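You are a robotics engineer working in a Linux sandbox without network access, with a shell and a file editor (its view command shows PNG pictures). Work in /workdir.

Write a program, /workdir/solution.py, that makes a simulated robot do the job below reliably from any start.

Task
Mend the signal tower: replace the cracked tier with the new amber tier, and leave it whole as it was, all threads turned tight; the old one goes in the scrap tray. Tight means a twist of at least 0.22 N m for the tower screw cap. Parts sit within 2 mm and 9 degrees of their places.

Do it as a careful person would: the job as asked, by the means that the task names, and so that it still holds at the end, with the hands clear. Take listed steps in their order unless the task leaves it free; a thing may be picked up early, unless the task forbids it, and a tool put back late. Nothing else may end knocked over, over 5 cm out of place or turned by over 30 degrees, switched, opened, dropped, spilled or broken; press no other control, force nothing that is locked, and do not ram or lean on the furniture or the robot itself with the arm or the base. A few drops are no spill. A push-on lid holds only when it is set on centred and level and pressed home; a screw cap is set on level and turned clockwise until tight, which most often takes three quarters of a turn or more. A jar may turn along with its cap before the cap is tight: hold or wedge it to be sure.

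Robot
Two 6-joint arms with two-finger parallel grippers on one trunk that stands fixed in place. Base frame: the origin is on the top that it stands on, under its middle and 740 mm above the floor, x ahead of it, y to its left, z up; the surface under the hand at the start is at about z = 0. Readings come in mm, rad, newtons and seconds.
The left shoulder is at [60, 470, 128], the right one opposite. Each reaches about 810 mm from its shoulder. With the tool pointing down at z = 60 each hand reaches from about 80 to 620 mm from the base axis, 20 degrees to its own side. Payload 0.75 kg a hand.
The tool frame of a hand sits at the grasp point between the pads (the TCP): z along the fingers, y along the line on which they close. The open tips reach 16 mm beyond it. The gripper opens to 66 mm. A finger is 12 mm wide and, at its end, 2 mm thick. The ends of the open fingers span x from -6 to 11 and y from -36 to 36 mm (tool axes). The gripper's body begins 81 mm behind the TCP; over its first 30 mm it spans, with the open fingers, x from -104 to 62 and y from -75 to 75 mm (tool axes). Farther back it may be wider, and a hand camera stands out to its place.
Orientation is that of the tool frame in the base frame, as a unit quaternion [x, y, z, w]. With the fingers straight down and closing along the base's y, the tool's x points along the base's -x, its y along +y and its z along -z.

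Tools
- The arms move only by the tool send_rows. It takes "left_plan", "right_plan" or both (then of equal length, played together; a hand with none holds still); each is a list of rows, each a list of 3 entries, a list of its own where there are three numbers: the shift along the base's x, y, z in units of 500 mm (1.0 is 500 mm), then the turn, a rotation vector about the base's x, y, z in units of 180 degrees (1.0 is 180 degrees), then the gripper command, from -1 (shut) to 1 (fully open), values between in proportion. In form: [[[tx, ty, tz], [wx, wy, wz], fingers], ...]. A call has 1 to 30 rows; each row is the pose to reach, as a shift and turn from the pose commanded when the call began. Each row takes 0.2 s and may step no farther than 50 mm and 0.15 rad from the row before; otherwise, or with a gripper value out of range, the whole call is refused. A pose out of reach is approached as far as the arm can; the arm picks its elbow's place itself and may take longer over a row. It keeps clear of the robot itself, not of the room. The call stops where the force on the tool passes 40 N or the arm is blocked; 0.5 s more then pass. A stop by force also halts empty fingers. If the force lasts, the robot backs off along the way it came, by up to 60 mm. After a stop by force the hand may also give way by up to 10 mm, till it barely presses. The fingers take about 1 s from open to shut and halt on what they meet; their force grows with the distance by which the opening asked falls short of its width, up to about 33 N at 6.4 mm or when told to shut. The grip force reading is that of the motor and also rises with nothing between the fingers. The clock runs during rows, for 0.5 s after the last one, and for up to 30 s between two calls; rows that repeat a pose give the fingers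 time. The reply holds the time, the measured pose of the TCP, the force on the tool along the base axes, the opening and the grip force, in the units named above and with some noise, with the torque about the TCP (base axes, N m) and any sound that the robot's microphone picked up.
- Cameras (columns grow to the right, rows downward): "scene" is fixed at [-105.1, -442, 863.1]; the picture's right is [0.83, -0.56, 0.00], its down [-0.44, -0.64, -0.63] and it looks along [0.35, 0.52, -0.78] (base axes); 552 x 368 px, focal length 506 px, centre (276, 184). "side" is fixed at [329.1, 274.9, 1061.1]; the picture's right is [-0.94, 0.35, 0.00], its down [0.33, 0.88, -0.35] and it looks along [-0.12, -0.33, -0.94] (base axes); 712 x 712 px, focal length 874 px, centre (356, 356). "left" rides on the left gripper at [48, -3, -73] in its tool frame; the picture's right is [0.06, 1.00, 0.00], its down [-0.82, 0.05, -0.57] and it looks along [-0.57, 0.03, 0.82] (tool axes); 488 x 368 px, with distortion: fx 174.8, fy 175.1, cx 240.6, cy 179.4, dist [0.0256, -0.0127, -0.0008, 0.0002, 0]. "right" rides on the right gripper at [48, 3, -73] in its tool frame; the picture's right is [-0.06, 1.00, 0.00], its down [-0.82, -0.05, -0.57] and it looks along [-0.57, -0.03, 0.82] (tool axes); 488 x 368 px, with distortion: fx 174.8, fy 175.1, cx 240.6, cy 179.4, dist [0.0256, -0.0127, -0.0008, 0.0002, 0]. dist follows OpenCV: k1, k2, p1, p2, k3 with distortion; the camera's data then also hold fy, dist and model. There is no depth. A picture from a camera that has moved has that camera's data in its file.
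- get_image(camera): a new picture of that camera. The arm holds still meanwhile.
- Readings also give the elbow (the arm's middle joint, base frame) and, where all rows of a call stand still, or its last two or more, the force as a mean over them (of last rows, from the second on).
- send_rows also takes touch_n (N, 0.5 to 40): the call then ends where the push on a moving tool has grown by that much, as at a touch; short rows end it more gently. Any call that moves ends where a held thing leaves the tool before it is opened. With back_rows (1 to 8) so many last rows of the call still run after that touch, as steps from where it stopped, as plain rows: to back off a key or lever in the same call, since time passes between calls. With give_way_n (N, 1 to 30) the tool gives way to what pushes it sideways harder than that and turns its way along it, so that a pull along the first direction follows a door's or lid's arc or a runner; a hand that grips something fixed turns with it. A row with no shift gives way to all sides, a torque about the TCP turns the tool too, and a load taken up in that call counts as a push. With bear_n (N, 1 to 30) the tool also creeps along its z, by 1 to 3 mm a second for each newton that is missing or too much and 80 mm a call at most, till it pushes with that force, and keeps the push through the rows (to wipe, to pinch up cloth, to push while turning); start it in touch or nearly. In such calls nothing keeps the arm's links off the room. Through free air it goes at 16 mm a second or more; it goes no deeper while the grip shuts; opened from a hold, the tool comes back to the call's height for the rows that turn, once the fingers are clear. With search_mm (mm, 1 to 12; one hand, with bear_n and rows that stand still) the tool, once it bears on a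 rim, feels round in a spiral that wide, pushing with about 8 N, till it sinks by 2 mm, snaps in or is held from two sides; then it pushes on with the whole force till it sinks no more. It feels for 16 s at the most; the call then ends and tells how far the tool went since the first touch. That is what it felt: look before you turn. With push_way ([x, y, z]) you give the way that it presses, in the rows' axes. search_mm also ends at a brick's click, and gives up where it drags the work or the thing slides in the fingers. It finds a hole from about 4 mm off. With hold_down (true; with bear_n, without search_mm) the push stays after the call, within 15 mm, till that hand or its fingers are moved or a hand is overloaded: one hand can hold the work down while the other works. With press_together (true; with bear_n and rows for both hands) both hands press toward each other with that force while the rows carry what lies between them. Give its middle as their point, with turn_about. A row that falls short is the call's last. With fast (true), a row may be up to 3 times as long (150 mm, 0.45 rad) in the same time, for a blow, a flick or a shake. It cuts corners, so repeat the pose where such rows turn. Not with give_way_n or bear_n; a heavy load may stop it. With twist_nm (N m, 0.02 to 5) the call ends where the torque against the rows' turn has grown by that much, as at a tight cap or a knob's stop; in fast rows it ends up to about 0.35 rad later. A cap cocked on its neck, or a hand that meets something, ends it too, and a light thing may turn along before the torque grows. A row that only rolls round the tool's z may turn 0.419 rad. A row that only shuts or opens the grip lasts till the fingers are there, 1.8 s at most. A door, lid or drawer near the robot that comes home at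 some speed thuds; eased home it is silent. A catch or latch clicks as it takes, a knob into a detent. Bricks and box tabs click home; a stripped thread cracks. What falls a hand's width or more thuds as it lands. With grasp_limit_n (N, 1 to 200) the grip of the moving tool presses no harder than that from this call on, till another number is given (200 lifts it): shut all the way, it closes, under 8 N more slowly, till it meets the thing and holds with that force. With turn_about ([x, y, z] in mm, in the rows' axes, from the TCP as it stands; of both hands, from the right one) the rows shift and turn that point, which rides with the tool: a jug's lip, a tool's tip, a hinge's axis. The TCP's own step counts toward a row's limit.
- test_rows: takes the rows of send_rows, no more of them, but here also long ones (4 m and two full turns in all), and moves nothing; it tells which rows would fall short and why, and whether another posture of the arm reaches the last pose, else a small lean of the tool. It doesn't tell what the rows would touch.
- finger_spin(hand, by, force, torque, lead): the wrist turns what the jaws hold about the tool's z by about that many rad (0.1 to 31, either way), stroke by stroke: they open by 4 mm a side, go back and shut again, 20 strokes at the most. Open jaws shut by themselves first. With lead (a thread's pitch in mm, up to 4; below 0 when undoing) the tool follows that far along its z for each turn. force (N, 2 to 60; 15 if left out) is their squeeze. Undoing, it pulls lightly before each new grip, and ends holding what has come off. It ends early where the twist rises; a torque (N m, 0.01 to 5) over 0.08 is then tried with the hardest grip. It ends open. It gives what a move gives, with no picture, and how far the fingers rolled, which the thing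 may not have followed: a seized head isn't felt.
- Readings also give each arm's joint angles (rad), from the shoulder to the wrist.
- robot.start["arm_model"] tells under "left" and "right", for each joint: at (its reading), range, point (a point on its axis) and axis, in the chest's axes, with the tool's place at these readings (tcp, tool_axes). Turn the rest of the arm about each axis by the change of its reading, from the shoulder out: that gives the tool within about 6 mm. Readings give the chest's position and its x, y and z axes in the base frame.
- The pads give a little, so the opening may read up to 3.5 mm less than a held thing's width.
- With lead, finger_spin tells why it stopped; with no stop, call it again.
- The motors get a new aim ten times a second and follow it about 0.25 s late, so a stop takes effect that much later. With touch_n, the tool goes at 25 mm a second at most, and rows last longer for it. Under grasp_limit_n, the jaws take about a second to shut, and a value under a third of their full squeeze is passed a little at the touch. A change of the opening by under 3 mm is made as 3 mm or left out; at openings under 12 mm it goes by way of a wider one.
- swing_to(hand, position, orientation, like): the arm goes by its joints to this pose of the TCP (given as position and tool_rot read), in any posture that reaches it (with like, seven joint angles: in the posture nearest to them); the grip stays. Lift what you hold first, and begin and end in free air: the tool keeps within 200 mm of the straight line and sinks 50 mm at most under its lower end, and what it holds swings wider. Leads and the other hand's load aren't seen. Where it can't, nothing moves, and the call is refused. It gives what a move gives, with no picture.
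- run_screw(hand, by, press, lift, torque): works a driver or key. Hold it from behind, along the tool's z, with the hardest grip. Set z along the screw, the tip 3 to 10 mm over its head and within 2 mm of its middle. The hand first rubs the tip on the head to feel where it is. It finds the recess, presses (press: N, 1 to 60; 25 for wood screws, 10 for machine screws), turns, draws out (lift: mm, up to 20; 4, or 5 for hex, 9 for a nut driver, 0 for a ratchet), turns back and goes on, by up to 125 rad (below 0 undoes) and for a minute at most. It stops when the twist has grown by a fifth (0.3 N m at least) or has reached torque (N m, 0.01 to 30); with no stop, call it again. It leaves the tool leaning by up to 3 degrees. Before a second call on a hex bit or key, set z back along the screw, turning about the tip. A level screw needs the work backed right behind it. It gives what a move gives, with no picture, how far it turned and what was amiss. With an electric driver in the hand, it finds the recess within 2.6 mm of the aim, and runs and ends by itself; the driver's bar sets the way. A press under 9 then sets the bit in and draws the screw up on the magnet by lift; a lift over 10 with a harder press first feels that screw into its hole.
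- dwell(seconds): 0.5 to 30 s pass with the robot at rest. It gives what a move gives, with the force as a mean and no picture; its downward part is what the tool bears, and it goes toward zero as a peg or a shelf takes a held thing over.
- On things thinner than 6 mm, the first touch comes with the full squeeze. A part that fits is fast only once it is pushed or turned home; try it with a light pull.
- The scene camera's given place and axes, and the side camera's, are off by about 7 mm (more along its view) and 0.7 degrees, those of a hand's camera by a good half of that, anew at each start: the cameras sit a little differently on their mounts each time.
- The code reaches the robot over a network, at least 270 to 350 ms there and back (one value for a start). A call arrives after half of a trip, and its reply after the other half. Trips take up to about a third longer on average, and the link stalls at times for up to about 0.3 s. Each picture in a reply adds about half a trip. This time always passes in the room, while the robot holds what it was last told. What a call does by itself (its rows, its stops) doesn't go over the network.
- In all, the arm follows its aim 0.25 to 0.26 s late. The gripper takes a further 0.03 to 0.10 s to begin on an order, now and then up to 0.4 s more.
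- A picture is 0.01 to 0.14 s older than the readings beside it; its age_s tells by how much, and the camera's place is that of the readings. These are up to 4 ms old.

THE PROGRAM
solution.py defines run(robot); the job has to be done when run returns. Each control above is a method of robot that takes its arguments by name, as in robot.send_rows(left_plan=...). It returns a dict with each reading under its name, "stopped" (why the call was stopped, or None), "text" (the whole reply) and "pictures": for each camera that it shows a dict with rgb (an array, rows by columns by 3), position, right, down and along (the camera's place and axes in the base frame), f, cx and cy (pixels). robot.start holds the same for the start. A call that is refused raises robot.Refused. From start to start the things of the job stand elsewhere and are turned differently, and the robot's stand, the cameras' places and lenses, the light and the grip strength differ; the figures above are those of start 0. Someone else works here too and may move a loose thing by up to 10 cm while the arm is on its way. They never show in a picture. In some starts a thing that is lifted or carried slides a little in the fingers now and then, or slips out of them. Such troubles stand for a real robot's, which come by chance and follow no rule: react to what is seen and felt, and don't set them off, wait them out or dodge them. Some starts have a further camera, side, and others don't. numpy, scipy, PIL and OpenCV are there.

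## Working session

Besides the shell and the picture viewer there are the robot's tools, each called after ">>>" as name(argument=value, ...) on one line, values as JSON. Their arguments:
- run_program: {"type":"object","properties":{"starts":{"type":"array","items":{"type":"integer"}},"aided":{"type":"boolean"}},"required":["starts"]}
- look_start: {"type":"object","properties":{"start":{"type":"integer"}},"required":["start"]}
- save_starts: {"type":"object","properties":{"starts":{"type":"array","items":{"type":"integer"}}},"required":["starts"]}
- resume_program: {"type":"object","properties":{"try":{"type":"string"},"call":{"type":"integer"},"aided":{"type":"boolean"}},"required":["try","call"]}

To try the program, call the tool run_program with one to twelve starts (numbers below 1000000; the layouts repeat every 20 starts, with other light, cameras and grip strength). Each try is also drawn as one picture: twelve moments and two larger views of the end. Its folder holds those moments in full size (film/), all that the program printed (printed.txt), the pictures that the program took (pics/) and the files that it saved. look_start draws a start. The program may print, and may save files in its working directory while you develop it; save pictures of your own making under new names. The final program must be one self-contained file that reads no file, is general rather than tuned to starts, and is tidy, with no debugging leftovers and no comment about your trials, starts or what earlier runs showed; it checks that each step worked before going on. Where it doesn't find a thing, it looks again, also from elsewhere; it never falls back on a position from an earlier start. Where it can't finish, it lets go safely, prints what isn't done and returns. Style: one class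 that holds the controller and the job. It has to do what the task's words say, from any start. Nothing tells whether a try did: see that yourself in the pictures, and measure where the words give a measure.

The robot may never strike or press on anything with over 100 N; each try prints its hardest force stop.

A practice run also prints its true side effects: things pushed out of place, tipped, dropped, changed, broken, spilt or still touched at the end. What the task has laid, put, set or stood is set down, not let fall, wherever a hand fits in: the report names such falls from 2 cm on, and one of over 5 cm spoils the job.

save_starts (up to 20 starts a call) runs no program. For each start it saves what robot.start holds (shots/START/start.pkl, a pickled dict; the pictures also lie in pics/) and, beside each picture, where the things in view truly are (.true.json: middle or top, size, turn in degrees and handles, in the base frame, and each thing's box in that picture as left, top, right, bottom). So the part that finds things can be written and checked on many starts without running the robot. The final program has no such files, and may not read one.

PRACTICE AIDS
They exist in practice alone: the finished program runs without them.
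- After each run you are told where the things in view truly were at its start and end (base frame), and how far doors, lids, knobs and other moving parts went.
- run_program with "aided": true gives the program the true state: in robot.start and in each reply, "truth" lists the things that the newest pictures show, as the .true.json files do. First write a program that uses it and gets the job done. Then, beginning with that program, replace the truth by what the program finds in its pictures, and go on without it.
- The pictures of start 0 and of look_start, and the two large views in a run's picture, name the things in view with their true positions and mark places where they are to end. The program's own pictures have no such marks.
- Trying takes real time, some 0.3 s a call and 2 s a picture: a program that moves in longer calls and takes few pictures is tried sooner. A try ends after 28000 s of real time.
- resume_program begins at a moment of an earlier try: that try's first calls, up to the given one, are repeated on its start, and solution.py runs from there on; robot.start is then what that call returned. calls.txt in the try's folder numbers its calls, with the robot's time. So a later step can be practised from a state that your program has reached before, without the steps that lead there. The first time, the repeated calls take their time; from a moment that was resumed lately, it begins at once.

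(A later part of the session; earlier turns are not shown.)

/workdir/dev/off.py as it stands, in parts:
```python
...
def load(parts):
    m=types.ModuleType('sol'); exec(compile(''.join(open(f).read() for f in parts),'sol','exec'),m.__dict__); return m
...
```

```bash
cd /workdir/dev; cat src/e_find.py src/f_plan.py
```

```text
    # ------------------------------------------------------------------ finding things by colour

    @staticmethod
    def tints(view):
        """For each pixel its redness, yellowness and lightness, as logarithms relative to the table."""
        logs = np.log((view.image + 8) / (TABLE_COLOUR + 8))
        return logs[..., 0] - logs[..., 1], logs[..., 1] - logs[..., 2], logs.mean(-1)

    def colour_map(self, view, colour):
        """How surely each pixel has this colour, from 0 to 1."""
        if colour not in view.maps:
            red, yellow, light = self.tints(view)
            view.maps.update(
                red=ramp(red, 0.25, 0.6) * ramp(red - 2 * yellow, 0.2, 0.5),
                amber=ramp(yellow, 0.2, 0.5) * ramp(red, 0, 0.12),
                green=ramp(-red, 0.2, 0.5) * ramp(yellow, -0.05, 0.1),
                white=ramp(light - 1.5 * (red + yellow), 0.25, 0.5) * ramp(-red - yellow, 0.06, 0.15),
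                dark=ramp(-light, 0.45, 0.9) * ramp(-np.abs(red) - np.abs(yellow), -0.6, -0.4))
        return view.maps[colour]

    def match(self, view, pattern, places, yaws=None):
        """How well a pattern fits at each place, turned by yaws or else toward the camera.

        A pattern lists groups of points with the colour that they have, or lack.
        """
        yaws = bearing(view.pose[:3, 3] - places) if yaws is None else yaws
        along, across = circle(1, 0, yaws)[..., None, :], circle(1, 0, yaws + np.pi / 2)[..., None, :]
        score = 1.0
        for points, colour, present in pattern:
            world = places[..., None, :] + points[:, :1] * along + points[:, 1:2] * across + points[:, 2:] * UP
            share = self.sample(self.colour_map(view, colour) * view.open, self.project(view, world)).mean(-1)
            score = score * (share if present else 1 - share)
        return score

    @staticmethod
    def band(foot):
        """Points on the half of a tier's coloured band that faces along x."""
        return np.vstack([circle(RADIUS, foot + z, np.linspace(-0.8, 0.8, 4)) for z in (18, 32)])

    def part_patterns(self, name):
        """What a loose part looks like from afar, each with a weight: standing, upside down and lying."""
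        colour, ring = COLOUR[name], np.arange(6) * 60 * DEG
        if name == "cap":
            alone = [(circle(38, 0, np.linspace(-1.8, 1.8, 7)), colour, False),
                     (circle(36, 18, np.linspace(1.6, 2 * np.pi - 1.6, 6)), colour, False)]
            return [(1, [(circle(17, 15, ring), colour, True)] + alone),
                    (0.7, [(circle(6, 30, ring), colour, True), (circle(52, 26, ring), colour, False)])]
        side = [(self.band(0), colour, True), (circle(38, 25, [-1.9, -1.3, 1.3, 1.9]), colour, False)]
        return [(1, side + [(circle(13, 46, ring), "dark", True)]),
                (0.7, side + [(circle(13, 46, ring), colour, False), (circle(45, 0, [-0.5, 0, 0.5]), colour, False)]),
                (0.7, [(circle(6, 48, ring), colour, True), (circle(50, 26, YAWS[::2]), colour, False),
                       (circle(62, 26, YAWS[::2]), colour, False)])]

    def agreed_scores(self, scores):
        """The mean of the two best views, each allowed to be a cell off."""
        kernel = np.ones((3, 3), np.uint8)
        eased = [0.3 * score + 0.7 * cv2.dilate(score, kernel) for score in np.float32(scores)]
        return np.sort(eased, axis=0)[-2:].mean(0)

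    @staticmethod
    def peak(scores):
        """The place on the table where the scores are highest, and the score there."""
        scores = cv2.GaussianBlur(np.float32(scores), (0, 0), 0.8)
        return GRID[np.unravel_index(np.argmax(scores), scores.shape)].astype(float), float(scores.max())

    @staticmethod
    def distances(place):
        return np.linalg.norm(GRID[..., :2] - place[:2], axis=-1)

    def find_tower(self, views):
        """The tower's pose, roughly: its place by the stack's colours, its yaw by the plate's edges."""
        pattern = [(self.band(self.seat(name)), COLOUR[name], True) for name in self.stack[:-1]]
        found = [self.peak(self.match(view, pattern, GRID)) for view in views]
        place = max(found, key=lambda item: item[1])[0]
        sure = [(view, spot) for view, (spot, score) in zip(views, found)
                if score > 0.15 and np.linalg.norm(spot - place) < 90]
        if not sure:
            return None
        yaws, votes = np.arange(60) * 6 * DEG, np.zeros(60)
        shifts = np.mgrid[-10:11:2.5, -10:11:2.5, -8:9:4].reshape(3, -1).T
        for (view, spot), index in itertools.product(sure, range(60)):
            pose = upright(spot, yaws[index])
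            edges = self.tower_outline(carry(np.linalg.inv(pose), view.pose[:3, 3]))
            votes[index] += self.edge_scores(view, pose, edges, shifts).max()
        return upright(sure[0][1], yaws[np.argmax(votes)])

    def find_tray(self, views):
        """The tray's pose: the rectangle of its size that is reddest inside and least so around."""
        offsets = np.stack(np.meshgrid(*[np.arange(-34, 35) * CELL] * 2, indexing="ij"), -1)
        best = (None, 0.7)
        for view in views:
            layers = np.dstack([self.colour_map(view, "red") * view.open, view.open])
            layers = self.sample(layers, self.project(view, GRID + TRAY[2] / 2 * UP))
            for yaw in np.arange(0, 180, 6) * DEG:
                beyond = np.max(np.abs(offsets @ turn(yaw * UP)[:2, :2]) - TRAY[:2], axis=-1)
                sums = [cv2.filter2D(layers, -1, zone / zone.sum(), borderType=cv2.BORDER_CONSTANT)
                        for zone in (ramp(-beyond, -6, 6), ramp(beyond, 6, 18) * (beyond < 34))]
                inside, around = (both[..., 0] / np.maximum(both[..., 1], 0.6) for both in sums)
                place, score = self.peak(inside - around)
                if score > best[1]:
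                    best = (upright(place, yaw), score)
        return best[0]

    def beyond_tray(self, places):
        """How far places lie outside the tray's walls."""
        return np.max(np.abs(carry(np.linalg.inv(self.tray), places)[..., :2]) - TRAY[:2], axis=-1)

    def bare_table(self, view):
        """The cells of the map that this view shows as bare: wide, smooth and of the table's colour."""
        red, yellow, light = (cv2.GaussianBlur(tint, (0, 0), 1.2) for tint in self.tints(view))
        slope = np.hypot(*np.gradient(light)) + np.hypot(*np.gradient(red + yellow))
        plain = (slope < 0.035) & (np.abs(red) < 0.12) & (np.abs(yellow) < 0.2) & (light > -0.9) & (view.open > 0)
        plain = cv2.morphologyEx(np.uint8(plain), cv2.MORPH_OPEN, np.ones((3, 3), np.uint8))
        labels = cv2.connectedComponents(plain, connectivity=4)[1]
        sizes = np.bincount(labels.ravel())
        warmth = np.bincount(labels.ravel(), (red + yellow).ravel()) / np.maximum(sizes, 1)
        table = (sizes > 400) & (warmth > np.where(sizes > 6000, -0.08, -0.03))
        bare = np.float32(table[labels] & (plain > 0) & (red + yellow > -0.13))
        return self.sample(bare, self.project(view, GRID)) > 0.5

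    # ------------------------------------------------------------------ calibration

    def sight_tower(self, view, doubt):
        """Fit the tower in a view where it may be doubt mm off, and correct that camera by it."""
        middle = self.tower[:3, 3] + 60 * UP
        sight = unit(middle - view.pose[:3, 3])
        sideways = unit(np.cross(sight, UP))
        shifts = np.mgrid[-1:1:49j, -1:1:49j].reshape(2, -1).T @ [sideways, np.cross(sideways, sight)] * doubt
        fit = self.register(view, self.tower_outline, self.tower, [40, 40, 40, 0.07, 0.07, 0.07], shifts,
                            (5, 3, 2, 2) if doubt > 10 else (3, 2, 2))
        if fit.quality < 0.5:
            return False
        if view.camera in HANDS:
            arm = self.arms[view.camera]
            depth = 0.012 * (self.tower[:3, 3] + self.stack_top() * UP - view.pose[:3, 3])
            fit.covariance[:3, :3] += np.outer(depth, depth)
            fit.pose, fit.joints, fit.eye = np.linalg.inv(view.pose) @ fit.pose, view.joints, view.pose
            elsewhere = [old for old in arm.sightings if np.abs(old.joints - view.joints).max() > 8 * DEG]
            arm.sightings = elsewhere + [fit]
            self.calibrate()
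            view.pose = self.forward(arm, view.joints + arm.offsets) @ arm.mount
        else:
            view.pose = moved(view.pose, 0, swing(fit.pose[:3, 3] + 60 * fit.pose[:3, 2] - view.pose[:3, 3], sight))
            self.fixed_cameras[view.camera] = view.pose
        return True

    def calibrate(self):
        """Fit the joints' offsets, the cameras' mounts and the tower's place to all sightings.

        Each arm's newest sighting counts most, so that the model is best where the arm now is.
        """
        arms = list(self.arms.values())
        spread = np.r_[[1.5 * DEG] * 6, [0.8] * 3, [0.4 * DEG] * 3]
        weights = {}
        for arm in arms:
            for fit in arm.sightings:
                lever = np.eye(6)
                lever[:3, 3:] = np.cross(np.eye(3), fit.eye[:3, 3] - self.tower[:3, 3])
                slack = np.repeat((0.2, 0.1 * DEG) if fit is arm.sightings[-1] else (1.5, 0.3 * DEG), 3)
                weights[id(fit)] = np.linalg.inv(np.linalg.cholesky(fit.covariance + lever * slack ** 2 @ lever.T))

        def misses(values):
            self.tower = upright((*values[:2], 0), values[2])
            terms = []
            for arm, errors in zip(arms, values[3:].reshape(2, 12)):
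                arm.errors, arm.offsets = errors.copy(), errors[:6].copy()
                if arm.sightings:
                    arm.mount = moved(arm.rough_mount, errors[6:9], errors[9:])
                terms.append(errors / spread)
                for fit in arm.sightings:
                    seen = self.forward(arm, fit.joints + arm.offsets) @ arm.mount @ fit.pose
                    terms.append(weights[id(fit)] @ gap(self.tower, seen))
            return np.concatenate(terms)

        values = np.r_[self.tower[:2, 3], bearing(self.tower[:3, 0]), arms[0].errors, arms[1].errors]
        misses(least_squares(misses, values, x_scale=np.r_[1, 1, DEG, spread, spread], max_nfev=5).x)

    # ------------------------------------------------------------------ surveying the table

    def set_up(self):
        """Find the tower, and calibrate both arms on it."""
        for arm in self.arms.values():
            self.park(arm)
        self.tower = self.find_tower([self.look(camera) for camera in [*self.fixed_cameras, *HANDS]])
        if self.tower is None:
            self.tower = self.find_tower(self.look_around())
        if self.tower is None:
            raise RuntimeError("the tower is not to be seen")
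        for arm in self.arms.values():
            self.park(arm)
            self.sight_tower(self.look(arm.name), 70)
        for arm in self.arms.values():
            for slant, height in ((-40, 300), (40, 270), (0, 290), (-70, 290), (70, 290)):
                if len(arm.sightings) < 3:
                    yaw = bearing(self.tower[:3, 3] - arm.shoulder) + arm.side * slant * DEG
                    self.travel(arm, pointing_down(self.tower[:3, 3] + circle(-100, height, yaw), yaw))
                    self.sight_tower(self.look(arm.name), 25 if arm.sightings else 50)
            if len(arm.sightings) < 2:
                raise RuntimeError(f"the {arm.name} camera cannot make out the tower")

    def look_around(self):
        """Views of the table from further places."""
        views = []
        for arm in self.arms.values():
            for x, y, yaw in ((330, 220, 140), (260, 100, 180), (150, 260, 30), (230, 330, -120)):
                self.travel(arm, pointing_down((x, arm.side * y, 330), -arm.side * yaw * DEG, 8 * DEG))
                views.append(self.look(arm.name))
        return views

    def survey(self, thorough=False):
        """With the hands aside, look with every camera; map the bare table and find the tray."""
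        views = self.look_around() if thorough else []
        for arm in self.arms.values():
            if not arm.parked:
                self.park(arm)
        for camera in HANDS:
            views.append(self.look(camera))
            self.sight_tower(views[-1], 15)
        for camera, pose in self.fixed_cameras.items():
            view = self.look(camera)
            if pose is not None or self.sight_tower(view, 35):
                views.append(view)
        self.bare = np.any([self.bare_table(view) for view in views], axis=0)
        self.views = views
        tray = self.find_tray(views)
        if tray is not None:
            self.tray = tray
        elif self.tray is None and thorough:
            raise RuntimeError("the scrap tray is not to be seen")
        elif self.tray is None:
            self.survey(thorough=True)

    def shows_on_rod(self, name):
        seat = self.seat(name)
        points = circle(12, seat + 8, YAWS[::4]) if name == "cap" else self.band(seat + 2)
        scores = [self.match(view, [(points, COLOUR[name], True)], self.tower[:3, 3]) for view in self.views]
        return np.sort(scores)[-2:].mean() > 0.4

    def search_table(self, name):
        """The likeliest place of a loose part in the survey's views, and its score."""
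        scores = np.max([weight * self.agreed_scores([self.match(view, pattern, GRID) for view in self.views])
                         for weight, pattern in self.part_patterns(name)], axis=0)
        bare, beyond = np.float32(self.bare), self.beyond_tray(GRID)
        scores *= 1 - cv2.blur(bare, (7, 7))
        scores *= (self.distances(self.tower[:3, 3]) > 2 * RADIUS - 10) & (np.abs(beyond) > 12)
        if name != "cracked":
            scores *= np.where(beyond < 0, 0.5, 1)
        if name == "cap":
            scores *= ramp(cv2.blur(bare, (33, 33)), 0.15, 0.5) * (self.distances(np.zeros(3)) > 65)
        for other, pose in self.poses.items():
            if other != name and other not in self.stack:
                alike = COLOUR[other] == COLOUR[name]
                scores *= np.where(self.distances(rest_of(other, pose)[0]) > 35, 1, 0 if alike else 0.5)
        for place in self.false_leads:
            scores *= 1 - 0.7 * (self.distances(place) < 25)
        if name in self.poses:
            scores *= 1 - 0.4 * ramp(self.distances(self.poses[name][:3, 3]), 20, 250)
        return self.peak(scores)

    def locate(self, name):
        """Tell whether a part is on the tower, in the tray or on the table, and note its pose."""
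        for thorough in (False, True):
            if thorough or not self.views:
                self.survey(thorough)
            below = self.stack[:LEVEL[name]]
            vacant = len(below) == LEVEL[name] and self.stack[len(below):] in ([], [name])
            if vacant and self.shows_on_rod(name):
                self.stack, self.poses[name] = below + [name], self.seat_pose(name)
                return "tower"
            if vacant:
                self.stack = below
            place, score = self.search_table(name)
            if score > (0.12 if thorough else 0.2):
                in_tray = self.beyond_tray(place) < 0
                _, yaw, tip = rest_of(name, self.poses.get(name, np.eye(4)))
                self.poses[name] = resting(name, place + in_tray * TRAY_FLOOR * UP, yaw, tip)
                return "tray" if in_tray else "table"
        raise RuntimeError(f"the {name} part is not to be seen")

    def seat_pose(self, name):
        return self.tower @ frame(self.seat(name) * UP)

    # ------------------------------------------------------------------ planning

    @staticmethod
    def signed_distance(taken):
        outside, inside = (cv2.distanceTransform(np.uint8(cells), cv2.DIST_L2, 5) for cells in (~taken, taken))
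        return CELL * np.minimum(outside - inside, 100)

    def map_room(self, name):
        """For each cell, the distance to the low things, to the tall ones and to anything at all.

        A wide patch that is not bare is taken for a slope that rises away from the robot, as the
        leaflet does, and is mapped for every 10 mm of height.
        """
        def wider_than(width, cells):
            disc = cv2.getStructuringElement(cv2.MORPH_ELLIPSE, (width // CELL | 1,) * 2)
            return cv2.morphologyEx(np.uint8(cells), cv2.MORPH_OPEN, disc) > 0

        labels = cv2.connectedComponents(np.uint8(~wider_than(20, ~self.bare)), connectivity=4)[1]
        taken = labels != 1 + np.argmax(np.bincount(labels.ravel(), minlength=2)[1:])
        known = ((self.beyond_tray(GRID) < 25) | (self.distances(self.tower[:3, 3]) < 80)
                 | (self.distances(rest_of(name, self.poses[name])[0]) < 55) | (self.distances(np.zeros(3)) < 70))
        low = wider_than(28, taken & ~known)
        wide, tall = np.uint8(wider_than(100, low) | wider_than(180, ~wider_than(100, ~low))), []
        for z in range(0, 280, 10):
            shifted = [cv2.warpAffine(wide, np.array([[1, 0, dy], [0, 1, dx]]), wide.shape[::-1])
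                       for dx, dy, _ in circle(0.7 * z / CELL, 0, [-0.35, 0, 0.35])]
            tall.append(self.signed_distance(np.any(shifted, axis=0) & (wide > 0)))
        return SimpleNamespace(low=self.signed_distance(low), tall=np.array(tall),
                               free=self.signed_distance(taken | known))

    def clearance(self, room, tools, at_tower):
        """The least distance between the hand, at each tool pose, and what stands around."""
        points = HAND_POINTS @ np.swapaxes(tools[..., :3, :3], -1, -2) + tools[..., None, :3, 3]
        x, y, z = np.moveaxis(points, -1, 0)
        cells = np.clip(np.round((points - GRID[0, 0])[..., :2] / CELL).astype(int), 0, np.array(GRID.shape[:2]) - 1)
        cells = cells[..., 0], cells[..., 1]
        layers = np.clip(z // 10, 0, len(room.tall) - 1).astype(int)
        gaps = [np.maximum(room.low[cells] + 12, z - 50), room.tall[(layers, *cells)] + 12,
                np.maximum(np.abs(self.beyond_tray(points)), z - TRAY[2]),
                np.maximum(np.hypot(x, y) - 48, z - 100), np.hypot(x + 0.3 * np.maximum(z - 90, 0), y) - 30]
        gaps += [np.hypot(x - arm.shoulder[0], y - arm.shoulder[1]) - 75 for arm in self.arms.values()]
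        gaps.append(np.where((z < 8) & (HAND_POINTS[:, 2] < -20), 0, np.inf))
        if not at_tower:
            off_axis = np.hypot(x - self.tower[0, 3], y - self.tower[1, 3])
            gaps += [np.maximum(off_axis - RADIUS, z - self.stack_top()), np.maximum(off_axis - 4, z - ROD_TOP)]
        return np.min(gaps, axis=(0, -1))

    @staticmethod
    def viewpoints(tools):
        """For grasps, the poses above and a little behind them from which the part is measured."""
        poses = tools.copy()
        poses[..., :3, 3] += 58 * UP + 25 * np.cross(UP, unit(tools[..., :3, 1] * [1, 1, 0]))
        return poses

    def effort(self, arm, room, name, tools, at_tower):
        """How awkward it is for an arm to take or leave a part at each tool pose; infinite if impossible."""
        lifted = tools.copy()
        lifted[..., 2, 3] += ROD_TOP + 6 - self.seat(name) if at_tower else 15
        stretch, heading = self.stretch(arm, lifted), np.abs(self.heading(arm, tools))
        lean = np.arccos(np.clip(-tools[..., 2, 2], -1, 1))
        limit = (1.02 if name == "cap" else MAX_STRETCH) if at_tower else EASY_STRETCH
        possible = ((0.3 < stretch) & (stretch < limit) & (heading < MAX_HEADING) & (lean < 50 * DEG)
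                    & (self.bend(arm, tools) > 25 * DEG) & (self.bend(arm, lifted) < MAX_BEND - 4 * DEG)
                    & (arm.side * tools[..., 1, 3] > -140))
        room_left = np.zeros(possible.shape)
        room_left[possible] = np.minimum(self.clearance(room, tools[possible], at_tower),
                                         self.clearance(room, self.viewpoints(tools[possible]), at_tower))
        strain = 16 if at_tower and name == "cap" else 6
        cost = (strain * ramp(stretch, 0.93, 0.99) ** 2 + 100 * np.maximum(stretch - MAX_STRETCH, 0)
                + 3 * ramp(-stretch, -0.5, -0.3) + 12 * ramp(-room_left, -32, -5) ** 2
                + ramp(heading, 60 * DEG, MAX_HEADING) ** 2 + (lean / (26 * DEG)) ** 2)
        for failed in self.failed_grasps:
            cost += 2 * np.all(np.abs(tools - failed)[..., :3, :] < (0.3, 0.3, 0.3, 25), axis=(-1, -2))
        return np.where(room_left > 5, cost, np.inf)

    def efforts(self, room, name, tools, at_tower=False):
        return np.array([self.effort(arm, room, name, tools, at_tower) for arm in self.arms.values()])

    def spots(self, room):
        """Free places on the table to stand a part on, as frames in all yaws, with what speaks against each."""
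        places, free = GRID[::5, ::5].reshape(-1, 3), room.free[::5, ::5].ravel()
        away = np.linalg.norm(places - self.tower[:3, 3], axis=1)
        cost = 4 * ramp(-free, -90, -45) ** 2 + (away / 200) ** 2 + 2 * ramp(-places[:, 0], -100, 0)
        best = np.argsort(np.where(free > 42, cost, np.inf))[:min(160, np.sum(free > 42))]
        if not len(best):
            raise RuntimeError("there is no free place on the table")
        return np.array([[upright(place, yaw) for yaw in YAWS] for place in places[best]]), cost[best, None]

    @staticmethod
    def grasps(name):
        """Grasps from above in a standing part's own frame, for all yaws and leans."""
        leans = LEANS[:1] if name == "cap" else LEANS
        return np.array([[pointing_down(GRASP_HEIGHT[name] * UP, yaw, lean) for lean in leans] for yaw in YAWS])

    @staticmethod
    def slanted_grasps(name, tip):
        """Grasps with the fingertips, in the own frame of a tipped part, that close along its y axis."""
        grasps = []
        for facing, slant in itertools.product((0, np.pi), SLANTS):
            axes = turn([0, -tip * np.pi / 2, 0]) @ pointing_down((0, 0, 0), facing, slant)[:3, :3]
            contact = (HEIGHT[name] / 2 - 5 * np.sign(round(axes[2, 2], 3))) * UP
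            grasps.append(frame(contact - axes @ (3, 0, 11), axes))
        return np.array(grasps)

    @staticmethod
    def cheapest(costs):
        return np.unravel_index(np.argmin(costs), costs.shape)

    def plan(self, name, target):
        """The next leg of a part's way: the arm, its grasp and the part's goal.

        A part that one grasp cannot bring to its target is first stood on the table, turned as suits.
        """
        room, source, grasps = self.map_room(name), self.poses[name], self.grasps(name)
        spots, drawbacks = self.spots(room)
        stops = self.efforts(room, name, spots[:, :1, None] @ grasps)
        takes = self.efforts(room, name, source @ grasps, name in self.stack)
        if name not in self.stack and (rest_of(name, source)[2] or not np.isfinite(takes.min())):
            return self.plan_rescue(name, room, stops.min((0, 2, 3))[:, None])
        end = moved(self.tray, TRAY_FLOOR * UP) if target == "tray" else self.seat_pose(name)
        leaves = self.efforts(room, name, end @ grasps, target != "tray")
        any_yaw, best_yaws = name == "cap" or target == "tray", np.argmin(leaves, 1)
        if any_yaw:
            leaves = leaves.min(1, keepdims=True)
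        stops = np.stack([np.roll(stops, -steps, 2) for steps in range(len(YAWS))]).transpose(2, 0, 1, 3, 4)
        detours = (stops + takes).min((2, 3, 4)) + (stops + leaves).min((2, 3, 4)) + drawbacks
        if target != "table" and (takes + leaves).min() < detours.min() + 5:
            side, yaw, lean = self.cheapest(takes + leaves)
            goal = moved(end, 0, any_yaw * (YAWS[best_yaws[side, lean]] - YAWS[yaw]) * UP)
        elif np.isfinite(detours.min()):
            spot = self.cheapest(detours)
            side, yaw, lean = self.cheapest(stops[spot] + takes)
            goal, target = spots[spot], "table"
        else:
            raise RuntimeError(f"no arm can bring the {name} part where it belongs")
        return SimpleNamespace(arm=self.arms[HANDS[side]], grasp=grasps[yaw, lean], goal=goal, target=target, rest=None)

    def plan_rescue(self, name, room, standing):
        """A leg for a part that fell over or stands in a bad place; standing is the effort at each spot.

        Taken with the fingers slanted one way and left with them slanted the other, it turns by a quarter.
        """
        source, (spots, drawbacks) = self.poses[name], self.spots(room)
        place, yaw, tip = rest_of(name, source)
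        rests = [resting(name, np.zeros(3), 0, tipped) for tipped in range(3)]

        def efforts(frames, tipped, grasps):
            return self.efforts(room, name, frames @ rests[tipped] @ grasps[:, None, None])

        onward = [standing + drawbacks]
        for tipped in range(1, tip + 1):
            grasps = self.slanted_grasps(name, tipped)
            leaves = (efforts(spots, tipped - 1, grasps) + onward[-1]).min((2, 3), keepdims=True)
            onward.append((efforts(spots, tipped, grasps) + leaves).min((0, 1)) + drawbacks + 5)
        grasps, tips = self.slanted_grasps(name, tip), [max(tip - 1, 0), tip]
        starts = np.array([[upright(place, yaw + turned) for turned in ([0] if tip == 1 else YAWS)]])
        takes = efforts(starts, tip, grasps)[:, :, 0]
        leaves = np.array([efforts(spots, tipped, grasps) + onward[tipped] for tipped in tips])
        costs = leaves + takes.min(-1)[..., None, None]
        if not np.isfinite(costs.min()):
            raise RuntimeError(f"no arm can take the {name} part where it has come to rest")
        kind, side, grasp, spot, turned = self.cheapest(costs)
        spin = np.linalg.inv(starts[0, np.argmin(takes[side, grasp])] @ rests[tip]) @ source
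        rest = rests[tips[kind]] @ spin
        return SimpleNamespace(arm=self.arms[HANDS[side]], grasp=np.linalg.inv(spin) @ grasps[grasp],
                               goal=spots[spot, turned] @ rest, target="table", rest=rest)

    def handy_spot(self, arm):
        """A pose on the table where the arm can leave the part that it holds."""
        room = self.map_room(arm.held)
        spots, drawbacks = self.spots(room)
        goals = spots if arm.rest is None else spots @ arm.rest
        costs = self.effort(arm, room, arm.held, self.holding(arm, goals), False) + drawbacks
        if not np.isfinite(costs.min()):
            raise RuntimeError(f"there is no place in reach for the {arm.held} part")
        return goals[self.cheapest(costs)]
```

```bash
cd /workdir/dev; cat src/g_job.py; cat build.sh; cat harness.py; cat brief.sh
```

```text
    # ------------------------------------------------------------------ taking and leaving parts

    def inspect(self, arm, name, grasp):
        """Measure a part from close by, and note its pose."""
        self.travel_near(arm, self.viewpoints(self.poses[name] @ grasp))
        view = self.look(arm.name)
        if name in self.stack:
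            self.sight_tower(view, 10)
            fit = self.register(view, self.part_outline(name), self.seat_pose(name),
                                [1, 1, 5, 0.4 * DEG, 0.4 * DEG, 1e-4], np.arange(-3, 14)[:, None] * UP)
        else:
            fit = self.fit_loose(view, name)
        place, yaw, tip = rest_of(name, fit.pose)
        key = 0 if name == "cap" or tip else self.key_yaw(view, fit.pose)
        if fit.quality < 0.5 or key is None or not self.looks_right(view, name, fit.pose):
            self.false_leads.append(rest_of(name, self.poses[name])[0])
            raise RuntimeError(f"the {name} part is not where it was")
        self.poses[name] = resting(name, place, yaw + key, tip)

    def travel_near(self, arm, goal):
        """Go to a pose, directly where the hand is over the same part already."""
        miss = gap(goal, self.tool(arm))
        if np.linalg.norm(miss[:2]) > 45 or np.linalg.norm(miss[3:]) > 20 * DEG:
            return self.travel(arm, goal)
        if miss[2] > 10:
            self.move(arm, at_height(self.tool(arm), goal[2, 3]))
        self.move(arm, goal)

    def close_on(self, arm, name, tool):
        for tolerance in (3, 3, 4, 7):
            self.settle(arm, tool)
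            if np.linalg.norm(gap(self.within_reach(arm, tool), self.tool(arm))[:3]) < tolerance:
                break
        else:
            raise RuntimeError(f"the fingers did not get round the {name} part")
        self.grip(arm, -1)
        if not 48 < self.reading(arm, "grip_width") < 57:
            raise RuntimeError(f"the fingers did not close on the {name} part")

    def take(self, arm, name, grasp):
        """Grip a measured part and lift it clear."""
        pose = self.poses[name]
        tool = pose @ grasp
        self.move(arm, moved(tool, (HEIGHT[name] + 30 - GRASP_HEIGHT[name]) * UP))
        self.move(arm, tool, 10)
        self.close_on(arm, name, tool)
        arm.grip = np.linalg.inv(self.tool(arm)) @ pose
        if name in self.stack:
            if name == "cap":
                self.unscrew(arm, pose)
            self.stack.remove(name)
        arm.held = name
        self.rise(arm)

    @staticmethod
    def holding(arm, pose):
        """The tool pose that has the held part at pose."""
        return pose @ np.linalg.inv(arm.grip)

    def let_go(self, arm, name):
        self.poses[name] = resting(name, *rest_of(name, self.tool(arm) @ arm.grip))
        arm.held = None
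        self.grip(arm, 1)

    def stand(self, arm, goal):
        """Lower the held part till it rests at goal, and let go."""
        self.travel_near(arm, self.holding(arm, moved(goal, 45 * UP)))
        self.look(arm.name)
        self.move(arm, self.holding(arm, moved(goal, 10 * UP)), 10)
        arm.drag = self.push(arm)
        self.feel(arm, self.holding(arm, moved(goal, -9 * UP)))
        self.let_go(arm, arm.held)
        self.rise(arm)

    def look_down(self, arm, goal, radius):
        """Look straight down past the held part. Gives the view and the cells that it shows round goal."""
        place = rest_of(arm.held, goal)[0]
        yaw = bearing(self.holding(arm, goal)[:3, 1]) - np.pi / 2
        self.travel(arm, self.aloft(arm, pointing_down(place + circle(48, TRAVEL_HEIGHT, yaw), yaw)))
        view = self.look(arm.name)
        return view, (self.distances(place) < radius) & (self.sample(view.open, self.project(view, GRID)) > 0.99)

    def put_on_table(self, arm, goal):
        for _ in range(4):
            view, site = self.look_down(arm, goal, RADIUS + 12)
            if np.sum(self.bare_table(view) & site) >= 0.6 * site.sum():
                break
            self.bare &= ~site
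            goal = self.handy_spot(arm)
        self.stand(arm, goal)

    def put_in_tray(self, arm, goal):
        for _ in range(3):
            view, site = self.look_down(arm, goal, 55)
            if np.sum(self.sample(self.colour_map(view, "red"), self.project(view, GRID))[site]) >= 0.8 * site.sum():
                return self.stand(arm, goal)
            self.survey()
            goal = frame(self.tray[:3, 3] + TRAY_FLOOR * UP, goal[:3, :3])
        raise RuntimeError("the scrap tray is not where it was")

    def foot(self, arm):
        """The height of the held part's foot."""
        return (self.tool(arm) @ arm.grip)[2, 3]

    def sight_both(self, arm):
        """Measure the held part and the tower in one picture."""
        view = self.look(arm.name)
        if not view.grip_seen:
            raise RuntimeError(f"the {arm.held} part sits badly in the fingers")
        self.sight_tower(view, 10)

    def thread_on_rod(self, arm, goal):
        """Bring the held part's hole over the rod and onto it."""
        def tool_for(foot):
            return self.holding(arm, frame(self.tower[:3, 3] + foot * UP, goal[:3, :3]))

        self.travel(arm, tool_for(ROD_TOP + 26))
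        self.sight_both(arm)
        self.move(arm, tool_for(ROD_TOP + 10), 10)
        arm.drag = self.push(arm)
        self.sight_both(arm)
        self.settle(arm, tool_for(ROD_TOP + 5))
        entered = ROD_TOP - (3 if arm.held == "cap" else 8)
        for search in (False, True):
            if search:
                down = (-self.read_pose(arm)[:3, :3] @ self.tool(arm)[2, :3]).tolist()
                self.send(arm, [arm.command] * 3, bear_n=8, search_mm=5, push_way=down)
            if self.foot(arm) < entered or self.feel(arm, tool_for(ROD_TOP - 12)) > 2:
                self.sight_both(arm)
            if self.foot(arm) < entered:
                return
        raise RuntimeError(f"the {arm.held} part did not find the rod")

    def seat_tier(self, arm, goal):
        """Lower the held tier down the rod, twisting it a little if its slot misses the key below."""
        seat = frame(self.seat_pose(arm.held)[:3, 3], goal[:3, :3])
        for twist in np.array([0, -5, 5, -10, 10]) * DEG:
            self.move(arm, self.holding(arm, moved(seat, 12 * UP, twist * UP)), 6, free=False)
            arm.drag = np.clip(self.push(arm), arm.drag, arm.drag + 4)
            self.feel(arm, self.holding(arm, moved(seat, -8 * UP, twist * UP)))
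            if self.foot(arm) < seat[2, 3] + 4.3:
                return

    def put_on_tower(self, arm, goal):
        """Put the held part on the rod and home, and check that it sits."""
        name = arm.held
        self.thread_on_rod(arm, goal)
        if name == "cap":
            self.screw_on(arm)
        else:
            self.seat_tier(arm, goal)
        self.let_go(arm, name)
        self.stack.append(name)
        self.inspect(arm, name, np.linalg.inv(arm.grip))
        miss = gap(self.poses[name], self.seat_pose(name))
        if abs(miss[2]) > 2.5 or (name != "cap" and abs(miss[5]) > 6 * DEG):
            raise RuntimeError(f"the {name} part does not sit home")

    # ------------------------------------------------------------------ the cap's thread

    def regrip_cap(self, arm, heading, foot):
        """Open, roll to a heading and grip the cap anew, in its middle."""
        self.grip(arm, 1)
        self.roll(arm, heading - self.heading(arm, self.tool(arm)))
        cap = upright(self.tower[:3, 3] + foot * UP, 0)
        yaw = bearing(self.tool(arm)[:3, 1]) - np.pi / 2
        self.close_on(arm, "cap", pointing_down(cap[:3, 3] + GRASP_HEIGHT["cap"] * UP, yaw))
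        arm.grip = np.linalg.inv(self.tool(arm)) @ cap

    def unscrew(self, arm, pose):
        """Turn the cap anticlockwise, stroke by stroke, till a light pull lifts it."""
        foot = pose[2, 3]
        for _ in range(9):
            angle = MAX_HEADING - self.heading(arm, self.tool(arm))
            gain = THREAD_PITCH * angle / (2 * np.pi)
            self.roll(arm, angle, -gain)
            foot = min(foot + gain, self.seat("cap") + 3)
            if self.feel(arm, moved(self.tool(arm), 8 * UP)) < 4:
                return
            self.regrip_cap(arm, -MAX_HEADING, foot)
        raise RuntimeError("the cap does not come off")

    def twist(self, arm):
        """The torque that resists a clockwise turn."""
        return -self.reading(arm, "wrist_torque") @ self.read_pose(arm)[:3, 2]

    def screw_on(self, arm):
        """Turn the cap clockwise, stroke by stroke, till it has run down its thread; then tighten it."""
        arm.held, turns, running = None, 0, []
        angle = min(120 * DEG, self.heading(arm, self.tool(arm)) + MAX_HEADING)
        for _ in range(10):
            start = self.heading(arm, self.tool(arm))
            stopped = self.roll(arm, -angle, THREAD_PITCH * angle / (2 * np.pi), twist_nm=0.15)
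            turns += (start - self.heading(arm, self.tool(arm))) / (2 * np.pi)
            foot = self.seat("cap") + THREAD_PITCH * max(THREAD_TURNS - turns, 0)
            if not stopped:
                running.append(self.twist(arm))
            if turns > THREAD_TURNS + 1 or (turns > THREAD_TURNS - 1 and "torque" in (stopped or "")):
                self.regrip_cap(arm, 60 * DEG, foot)
                if self.tighten(arm, np.clip(min(running, default=0.07), 0.03, 0.15)):
                    return
            self.regrip_cap(arm, MAX_HEADING, foot)
            angle = 2 * MAX_HEADING
        raise RuntimeError("the cap does not get tight")

    def tighten(self, arm, friction):
        """Turn on in small steps till the twist, less the wrist's friction, is well above tight."""
        most = 0
        for _ in range(20):
            self.roll(arm, -3 * DEG)
            most = max(most, self.twist(arm) - friction)
            if most > 1.15 * TIGHT:
                break
        return most > TIGHT

    # ------------------------------------------------------------------ the job

    def carry_once(self, name, target):
        """Take a part and make one leg of its way. Tells where it was left."""
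        for _ in range(5):
            plan, before = self.plan(name, target), self.poses[name]
            self.attempt = before @ plan.grasp
            self.inspect(plan.arm, name, plan.grasp)
            change = gap(self.poses[name], before)
            if np.linalg.norm(change[:3]) < 12 and np.linalg.norm(change[3:]) < 10 * DEG:
                break
        else:
            raise RuntimeError(f"the {name} part keeps moving")
        plan.arm.rest = plan.rest
        self.take(plan.arm, name, plan.grasp)
        put = {"table": self.put_on_table, "tray": self.put_in_tray, "tower": self.put_on_tower}[plan.target]
        put(plan.arm, plan.goal)
        return plan.target

    def bring(self, name, target):
        """Bring a part to the table, the tray or the tower, trying again after each mishap."""
        trouble, self.false_leads, self.failed_grasps = f"the {name} part does not get to the {target}", [], []
        for _ in range(14):
            try:
                if self.locate(name) == target and target != "tower":
                    return
                if self.carry_once(name, target) == "tower":
                    return
            except (RuntimeError, self.robot.Refused) as error:
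                print(f"Trying again: {error}.")
                trouble = error
                self.failed_grasps.append(self.attempt)
                self.free_hands()
        raise RuntimeError(trouble)

    def free_hands(self):
        """Set down whatever is held, open the hands and lift them."""
        self.views = []
        for arm in self.arms.values():
            for action in (self.unload, self.unload, self.lower, self.withdraw):
                try:
                    action(arm)
                except (RuntimeError, self.robot.Refused) as error:
                    print(f"While freeing the {arm.name} hand: {error}.")

    def unload(self, arm):
        if arm.held:
            goal = self.handy_spot(arm)
            self.failed_grasps.append(self.holding(arm, goal))
            self.put_on_table(arm, goal)

    def lower(self, arm):
        """Lower a part that can be brought nowhere else till something bears it."""
        if arm.held:
            self.feel(arm, at_height(self.tool(arm), 15))

    def withdraw(self, arm):
        if arm.held:
            self.let_go(arm, arm.held)
        elif arm.fingers < 1:
            self.grip(arm, 1)
        if not arm.parked:
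            self.park(arm)

    def mend(self):
        steps = [("cap", "table", "unscrew the cap"), ("red", "table", "lift off the red tier"),
                 ("cracked", "tray", "lay the cracked tier in the scrap tray"),
                 ("amber", "tower", "fit the new amber tier"), ("red", "tower", "put the red tier back"),
                 ("cap", "tower", "screw the cap on tight"), ("cracked", "tray", "see the cracked tier in the tray")]
        try:
            self.set_up()
            self.locate("amber")
            while steps:
                self.bring(*steps[0][:2])
                steps.pop(0)
        except (RuntimeError, self.robot.Refused) as error:
            print(f"Stopped: {error}. Not done: {'; '.join(step[2] for step in steps)}.")
        self.free_hands()
        if not steps:
            print("The tower is mended, its cap is tight and the cracked tier is in the scrap tray.")


def run(robot):
    TowerMender(robot).mend()
cd /workdir
cat dev/src/[a-g]_*.py > solution.py
if [ "$1" != final ]; then echo "NOSIDE = ${1:-0}" >> solution.py; cat dev/harness.py >> solution.py; fi
python3 -m py_compile solution.py && wc -l solution.py


# ---- development harness
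import pickle, time as _time, traceback, functools
np.set_printoptions(precision=1, suppress=True, linewidth=220)
_OUT = open('out.txt', 'w'); _D = {'depth': 0, 'n': 0, 'truth': {}, 'fit': 0}; _REC = []
def L(*a): print('  ' * _D['depth'] + ' '.join(str(x) for x in a), file=_OUT, flush=True)
class _Proxy:
    def __init__(s, robot):
        s.r = robot; s.Refused = robot.Refused; s.start = dict(robot.start); s.start['pictures'] = dict(s.start['pictures'])
        if NOSIDE: s.start['pictures'].pop('side', None)
        for t in robot.start.get('truth') or []: _D['truth'][t['name']] = t
    def __getattr__(s, k):
        f = getattr(s.r, k)
        def call(**kw):
            _D['n'] += 1
            r = f(**kw)
            for t in r.get('truth') or []: _D['truth'][t['name']] = t
            _D['t'] = r.get('time', _D.get('t'))
            _REC.append((k, kw, {a: b for a, b in r.items()}))
            opts = {a: b for a, b in kw.items() if a in ('twist_nm', 'search_mm', 'touch_n', 'bear_n')}
            if r.get('stopped') or opts: L('#', _D['n'], k, opts, f"t{_D['t']}", 'STOP' if r.get('stopped') else '', r.get('stopped'), '|', ' '.join(l for l in r['text'].split('\n') if not l.startswith(('left_', 'right_', 'chest', 'time')))[:300])
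            else:
                extra = [l for l in r['text'].split('\n') if 'sound' in l.lower() or 'heard' in l.lower()]
                if extra: L('#', _D['n'], 'SOUND', extra)
            return r
        return call
_N = {'cap': 'tower screw cap', 'red': 'red tier', 'cracked': 'cracked tier', 'amber': 'amber tier', 'green': 'green tier'}
def _tr(name):
    t = _D['truth'].get(_N[name])
    return '' if t is None else f"TRUE {t['centre'][:2]} z{t['foot_top_z'][0]} key{(t['yaw'] - 90 + 180) % 360 - 180:.0f} tilt{t['tilt']}"
def _p(P): return f"{P[:3, 3]} yaw{np.degrees(bearing(P[:3, 2 if abs(P[2, 2]) < .5 else 0])):.1f} tilt{np.degrees(np.arccos(np.clip(P[2, 2], -1, 1))):.1f}"
def _st(m, arm):
    T = m.tool(arm)
    return f"{arm.name[0]} {T[:3, 3]} h{np.degrees(m.heading(arm, T)):.0f} l{np.degrees(np.arccos(min(1, -T[2, 2]))):.1f} s{m.stretch(arm, T):.3f} F{m.reading(arm, 'contact_force')} Tz{m.reading(arm, 'wrist_torque')[2]:.2f} w{m.reading(arm, 'grip_width'):.1f}"
def _wrap(name, after=None, nest=True):
    f = getattr(TowerMender, name)
    def g(m, *a, **kw):
        words = ' '.join(x if isinstance(x, str) else x.name for x in a if isinstance(x, str) or hasattr(x, 'shoulder'))
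        if nest: L(f"> {name} {words} #{_D['n']} t{_D.get('t') or 0:.0f}"); _D['depth'] += 1
        try: r = f(m, *a, **kw)
        except Exception as e:
            if nest: L('EXC', repr(e))
            raise
        finally: _D['depth'] -= nest
        if after: L(' ' if nest else '', name, after(m, r, *a, **kw))
        return r
    setattr(TowerMender, name, g)
def _draw(m, v, pose, outline, txt):
    e = outline(carry(np.linalg.inv(pose), v.pose[:3, 3])); u = m.project(v, carry(pose, e[:, :3])); size = 300
    c = (u.min(0) + u.max(0)) / 2; h = max(np.ptp(u, axis=0)) / 2 + 8; k = size / (2 * h)
    A = np.array([[k, 0, -k * (c[0] - h)], [0, k, -k * (c[1] - h)]])
    im = cv2.warpAffine(np.clip(255 * (v.image[..., ::-1] / 255) ** .75, 0, 255).astype(np.uint8), A, (size, size), flags=cv2.INTER_CUBIC)
    for p, o in zip(u, m.sample(v.open, u)): cv2.circle(im, tuple(((A @ np.r_[p, 1]) * 8).astype(int).tolist()), 8, (255, 255, 0) if o > .99 else (255, 0, 255), -1, cv2.LINE_AA, 3)
    cv2.putText(im, txt, (3, size - 6), 0, .45, (0, 255, 255), 1, cv2.LINE_AA)
    cv2.imwrite(f"fit{_D['fit']:03d}.jpg", im); _D['fit'] += 1
def _reg(m, r, view, outline, guess, *a, **kw):
    _draw(m, view, r.pose, outline, f"{_D['fit']} #{_D['n']} {view.camera} q{r.quality:.2f}")
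    d = gap(r.pose, guess)
    return f"f{_D['fit'] - 1} {view.camera} {getattr(outline, '__name__', '')[:5]} q{r.quality:.2f} d{d[:3]} {np.degrees(d[3:])}"
def _miss(m, r, arm, goal, *a, **kw):
    d = gap(goal, m.tool(arm)); return f"#{_D['n']} {_st(m, arm)} miss{d[:3]}{np.degrees(d[3:])}" + (f" left {r:.1f} drag {arm.drag:.1f}" if r is not None else '')
for _n in ('set_up', 'survey', 'bring', 'take', 'stand', 'put_on_table', 'put_in_tray', 'put_on_tower', 'thread_on_rod', 'unscrew', 'screw_on', 'seat_tier', 'free_hands'): _wrap(_n)
_wrap('inspect', lambda m, r, arm, name, *a: f"{_p(m.poses[name])} {_tr(name)} tower {m.tower[:2, 3]}")
_wrap('register', _reg, False)
for _n in ('move', 'settle', 'feel'): _wrap(_n, _miss, False)
_wrap('roll', lambda m, r, arm, angle, *a, **kw: f"#{_D['n']} {np.degrees(angle):.0f} {_st(m, arm)}", False)
_wrap('grip', lambda m, r, arm, f: f"#{_D['n']} {f} {_st(m, arm)}", False)
_wrap('locate', lambda m, r, name: f"{name} {r} {_p(m.poses[name])} {_tr(name)}", False)
_wrap('search_table', lambda m, r, name: f"{name} {r[0]} {r[1]:.2f}", False)
_wrap('find_tray', lambda m, r, v: 'None' if r is None else _p(r), False)
_wrap('looks_right', lambda m, r, *a: r, False)
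_wrap('anchor', lambda m, r, arm, pose: f"#{_D['n']} t{_D['t']} {_st(m, arm)} lag {np.degrees(m.lag(arm))}", False)
_wrap('key_yaw', lambda m, r, *a: 'None' if r is None else f"{np.degrees(wrap(r)):.1f}", False)
_wrap('check_held', lambda m, r, arm, view: f"{view.grip_seen} grip {arm.grip[:3, 3]} -> {_p(m.tool(arm) @ arm.grip)} {_tr(arm.held)}", False)
_wrap('plan', lambda m, r, name, t: f"{name} {r.arm.name} -> {r.target} {_p(r.goal)} from {_p(m.poses[name] @ r.grasp)}", False)
def run(robot):
    t0 = _time.process_time()
    try: TowerMender(_Proxy(robot)).mend()
    except Exception: traceback.print_exc(file=_OUT); print(traceback.format_exc()[-600:])
    print(f"calls {_D['n']} t {_D.get('t')} cpu {_time.process_time() - t0:.0f}")
    pickle.dump((robot.start, _REC), open('log.pkl', 'wb'))
# brief.sh run [from-pattern]
f=$(ls -d /workdir/runs/$1*)/out.txt
awk -v p="$2" 'p==""||$0~p{on=1} on' $f | grep -v -E '^ +(move|key_yaw|find_tray|search_table) |> survey|> (take|stand|put_on_tower)' | sed -E 's/^ +//; s/\[ +/[/g; s/ +\]/]/g; s/ +/ /g; s/register/reg/; s/<lamb|outli/part/' | cut -c1-${3:-170}
```

```bash
cd /workdir; cat dev/track.py; ls runs | tail -30; grep -n "def regrip_cap" -A 12 dev/src_024/g_job.py; grep -n "def carry_once" -A 22 dev/src_024/g_job.py
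```

```text
import pickle,sys
s,rec=pickle.load(open(f'/workdir/runs/{sys.argv[1]}/log.pkl','rb')); last=None
for i,(k,kw,r) in enumerate(rec):
    for t in r.get('truth') or []:
        if t['name']==sys.argv[2] and (t['centre'],t['yaw'],t['tilt'])!=last: last=(t['centre'],t['yaw'],t['tilt']); print(i+1,k,last)
020_start116
020_start117
020_start118
020_start119
021_start0
022_start0
023_start1
023_start2
023_start3
023_start4
023_start5
023_start9
024_start26
024_start27
024_start28
024_start30
024_start31
024_start32
024_start33
024_start34
024_start35
024_start36
024_start37
024_start38
025_start0
025_start2
026_start10
026_start4
026_start7
026_start9
153:    def regrip_cap(self, arm, heading, foot):
154-        """Open, roll to a heading and grip the cap anew, in its middle."""
155-        self.grip(arm, 1)
156-        self.roll(arm, heading - self.heading(arm, self.tool(arm)))
157-        cap = upright(self.tower[:3, 3] + foot * UP, 0)
158-        yaw = bearing(self.tool(arm)[:3, 1]) - np.pi / 2
159-        self.close_on(arm, "cap", pointing_down(cap[:3, 3] + GRASP_HEIGHT["cap"] * UP, yaw))
160-        arm.grip = np.linalg.inv(self.tool(arm)) @ cap
161-
162-    def unscrew(self, arm, pose):
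163-        """Turn the cap anticlockwise, stroke by stroke, till a light pull lifts it."""
164-        foot = pose[2, 3]
165-        for _ in range(9):
203:    def carry_once(self, name, target):
204-        """Take a part and make one leg of its way. Tells where it was left."""
205-        for _ in range(3):
206-            plan, before = self.plan(name, target), self.poses[name]
207-            self.inspect(plan.arm, name, plan.grasp)
208-            change = gap(self.poses[name], before)
209-            if np.linalg.norm(change[:3]) < 12 and abs(change[5]) < 8 * DEG:
210-                break
211-        else:
212-            raise RuntimeError(f"the {name} part keeps moving")
213-        self.take(plan.arm, name, plan.grasp)
214-        put = {"table": self.put_on_table, "tray": self.put_in_tray, "tower": self.put_on_tower}[plan.target]
215-        put(plan.arm, plan.goal)
216-        return plan.target
217-
218-    def bring(self, name, target):
219-        """Bring a part to the table, the tray or the tower, trying again after each mishap."""
220-        trouble, self.false_leads = None, []
221-        for _ in range(8):
222-            try:
223-                if self.locate(name) == target and target != "tower":
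224-                    return
225-                if self.carry_once(name, target) == "tower":
```

```bash
cd /workdir; python3 dev/track.py 026_start9 'red tier'; echo; for r in runs/024_*; do r=$(basename $r); echo $r; python3 - <<EOF
import pickle
s,rec=pickle.load(open('/workdir/runs/$r/log.pkl','rb'))
first={};last={}
for t in s.get('truth') or []: first[t['name']]=t
for k,kw,r in rec:
    for t in r.get('truth') or []: first.setdefault(t['name'],t); last[t['name']]=t
g0=first['green tier']['yaw']
print('   ',{n[:5]:round((last[n]['yaw']-g0+180)%360-180,1) for n in ('green tier','amber tier','red tier')}, last['tower screw cap']['foot_top_z'])
EOF
done; sed -n 128,152p dev/src_024/g_job.py; sed -n 162,202p dev/src_024/g_job.py
```

```text
1 swing_to ([320.0, 0.0, 145.0], -90.0, 0)
404 send_rows ([321.0, 0.0, 145.0], -98.0, 0)
405 send_rows ([320.0, 0.0, 145.0], -98.0, 0)
457 send_rows ([320.0, 0.0, 145.0], -99.0, 0)

024_start26
    {'green': 0.0, 'amber': 1.0, 'red t': 0.0} [0.0, 18.0]
024_start27
    {'green': 0.0, 'amber': 1.0, 'red t': 2.0} [0.0, 18.0]
024_start28
    {'green': 0.0, 'amber': -1.0, 'red t': -1.0} [168.0, 186.0]
024_start30
    {'green': 0.0, 'amber': -2.0, 'red t': 0.0} [168.0, 186.0]
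024_start31
    {'green': 0.0, 'amber': -1.0, 'red t': -1.0} [168.0, 186.0]
024_start32
    {'green': 0.0, 'amber': -2.0, 'red t': 0.0} [168.0, 186.0]
024_start33
    {'green': 0.0, 'amber': -2.0, 'red t': 0.0} [168.0, 186.0]
024_start34
    {'green': 0.0, 'amber': 3.0, 'red t': 3.0} [168.0, 186.0]
024_start35
    {'green': 0.0, 'amber': -1.0, 'red t': 3.0} [168.0, 186.0]
024_start36
    {'green': 0.0, 'amber': 0.0, 'red t': -1.0} [168.0, 186.0]
024_start37
    {'green': 0.0, 'amber': -2.0, 'red t': 1.0} [168.0, 186.0]
024_start38
    {'green': 0.0, 'amber': -1.0, 'red t': -1.0} [168.0, 186.0]
                self.sight_both(arm)
            if self.foot(arm) < entered:
                return
        raise RuntimeError(f"the {arm.held} part did not find the rod")

    def put_on_tower(self, arm, goal):
        """Put the held part on the rod and home, and check that it sits."""
        name = arm.held
        self.thread_on_rod(arm, goal)
        if name == "cap":
            self.screw_tight(arm)
        else:
            seat = frame(self.seat_pose(name)[:3, 3], goal[:3, :3])
            self.move(arm, self.holding(arm, moved(seat, 12 * UP)), 6, free=False)
            arm.drag = min(self.push(arm), arm.drag + 4)
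            self.feel(arm, self.holding(arm, moved(seat, -8 * UP)))
        self.let_go(arm, name)
        self.stack.append(name)
        self.inspect(arm, name, np.linalg.inv(arm.grip))
        miss = gap(self.poses[name], self.seat_pose(name))
        if abs(miss[2]) > 2.5 or (name != "cap" and abs(miss[5]) > 4 * DEG):
            raise RuntimeError(f"the {name} part does not sit home")

    # ------------------------------------------------------------------ the cap's thread

    def unscrew(self, arm, pose):
        """Turn the cap anticlockwise, stroke by stroke, till a light pull lifts it."""
        foot = pose[2, 3]
        for _ in range(9):
            angle = MAX_HEADING - self.heading(arm, self.tool(arm))
            gain = THREAD_PITCH * angle / (2 * np.pi)
            self.roll(arm, angle, -gain)
            foot = min(foot + gain, self.seat("cap") + 3)
            if self.feel(arm, moved(self.tool(arm), 8 * UP)) < 4:
                return
            self.regrip_cap(arm, -MAX_HEADING, foot)
        raise RuntimeError("the cap does not come off")

    def twist(self, arm):
        """The torque that resists a clockwise turn."""
        return self.reading(arm, "wrist_torque")[2]

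    def screw_tight(self, arm):
        """Turn the cap clockwise till it is snug, then on in small steps till it is tight."""
        arm.held, foot, running = None, self.seat("cap") + 3, []
        angle = min(120 * DEG, self.heading(arm, self.tool(arm)) + MAX_HEADING)
        for _ in range(9):
            stopped = self.roll(arm, -angle, THREAD_PITCH * angle / (2 * np.pi), twist_nm=0.15)
            if stopped:
                break
            running.append(self.twist(arm))
            foot = max(foot - THREAD_PITCH * angle / (2 * np.pi), self.seat("cap"))
            self.regrip_cap(arm, MAX_HEADING, foot)
            angle = 2 * MAX_HEADING
        else:
            raise RuntimeError("the cap does not take the thread")
        self.regrip_cap(arm, 60 * DEG, self.seat("cap"))
        friction = np.clip(min(running, default=0.07), 0.03, 0.15)
        for _ in range(30):
            self.roll(arm, -3 * DEG)
            if self.twist(arm) - friction > TIGHT:
                return
        raise RuntimeError("the cap does not get tight")

    # ------------------------------------------------------------------ the job
```

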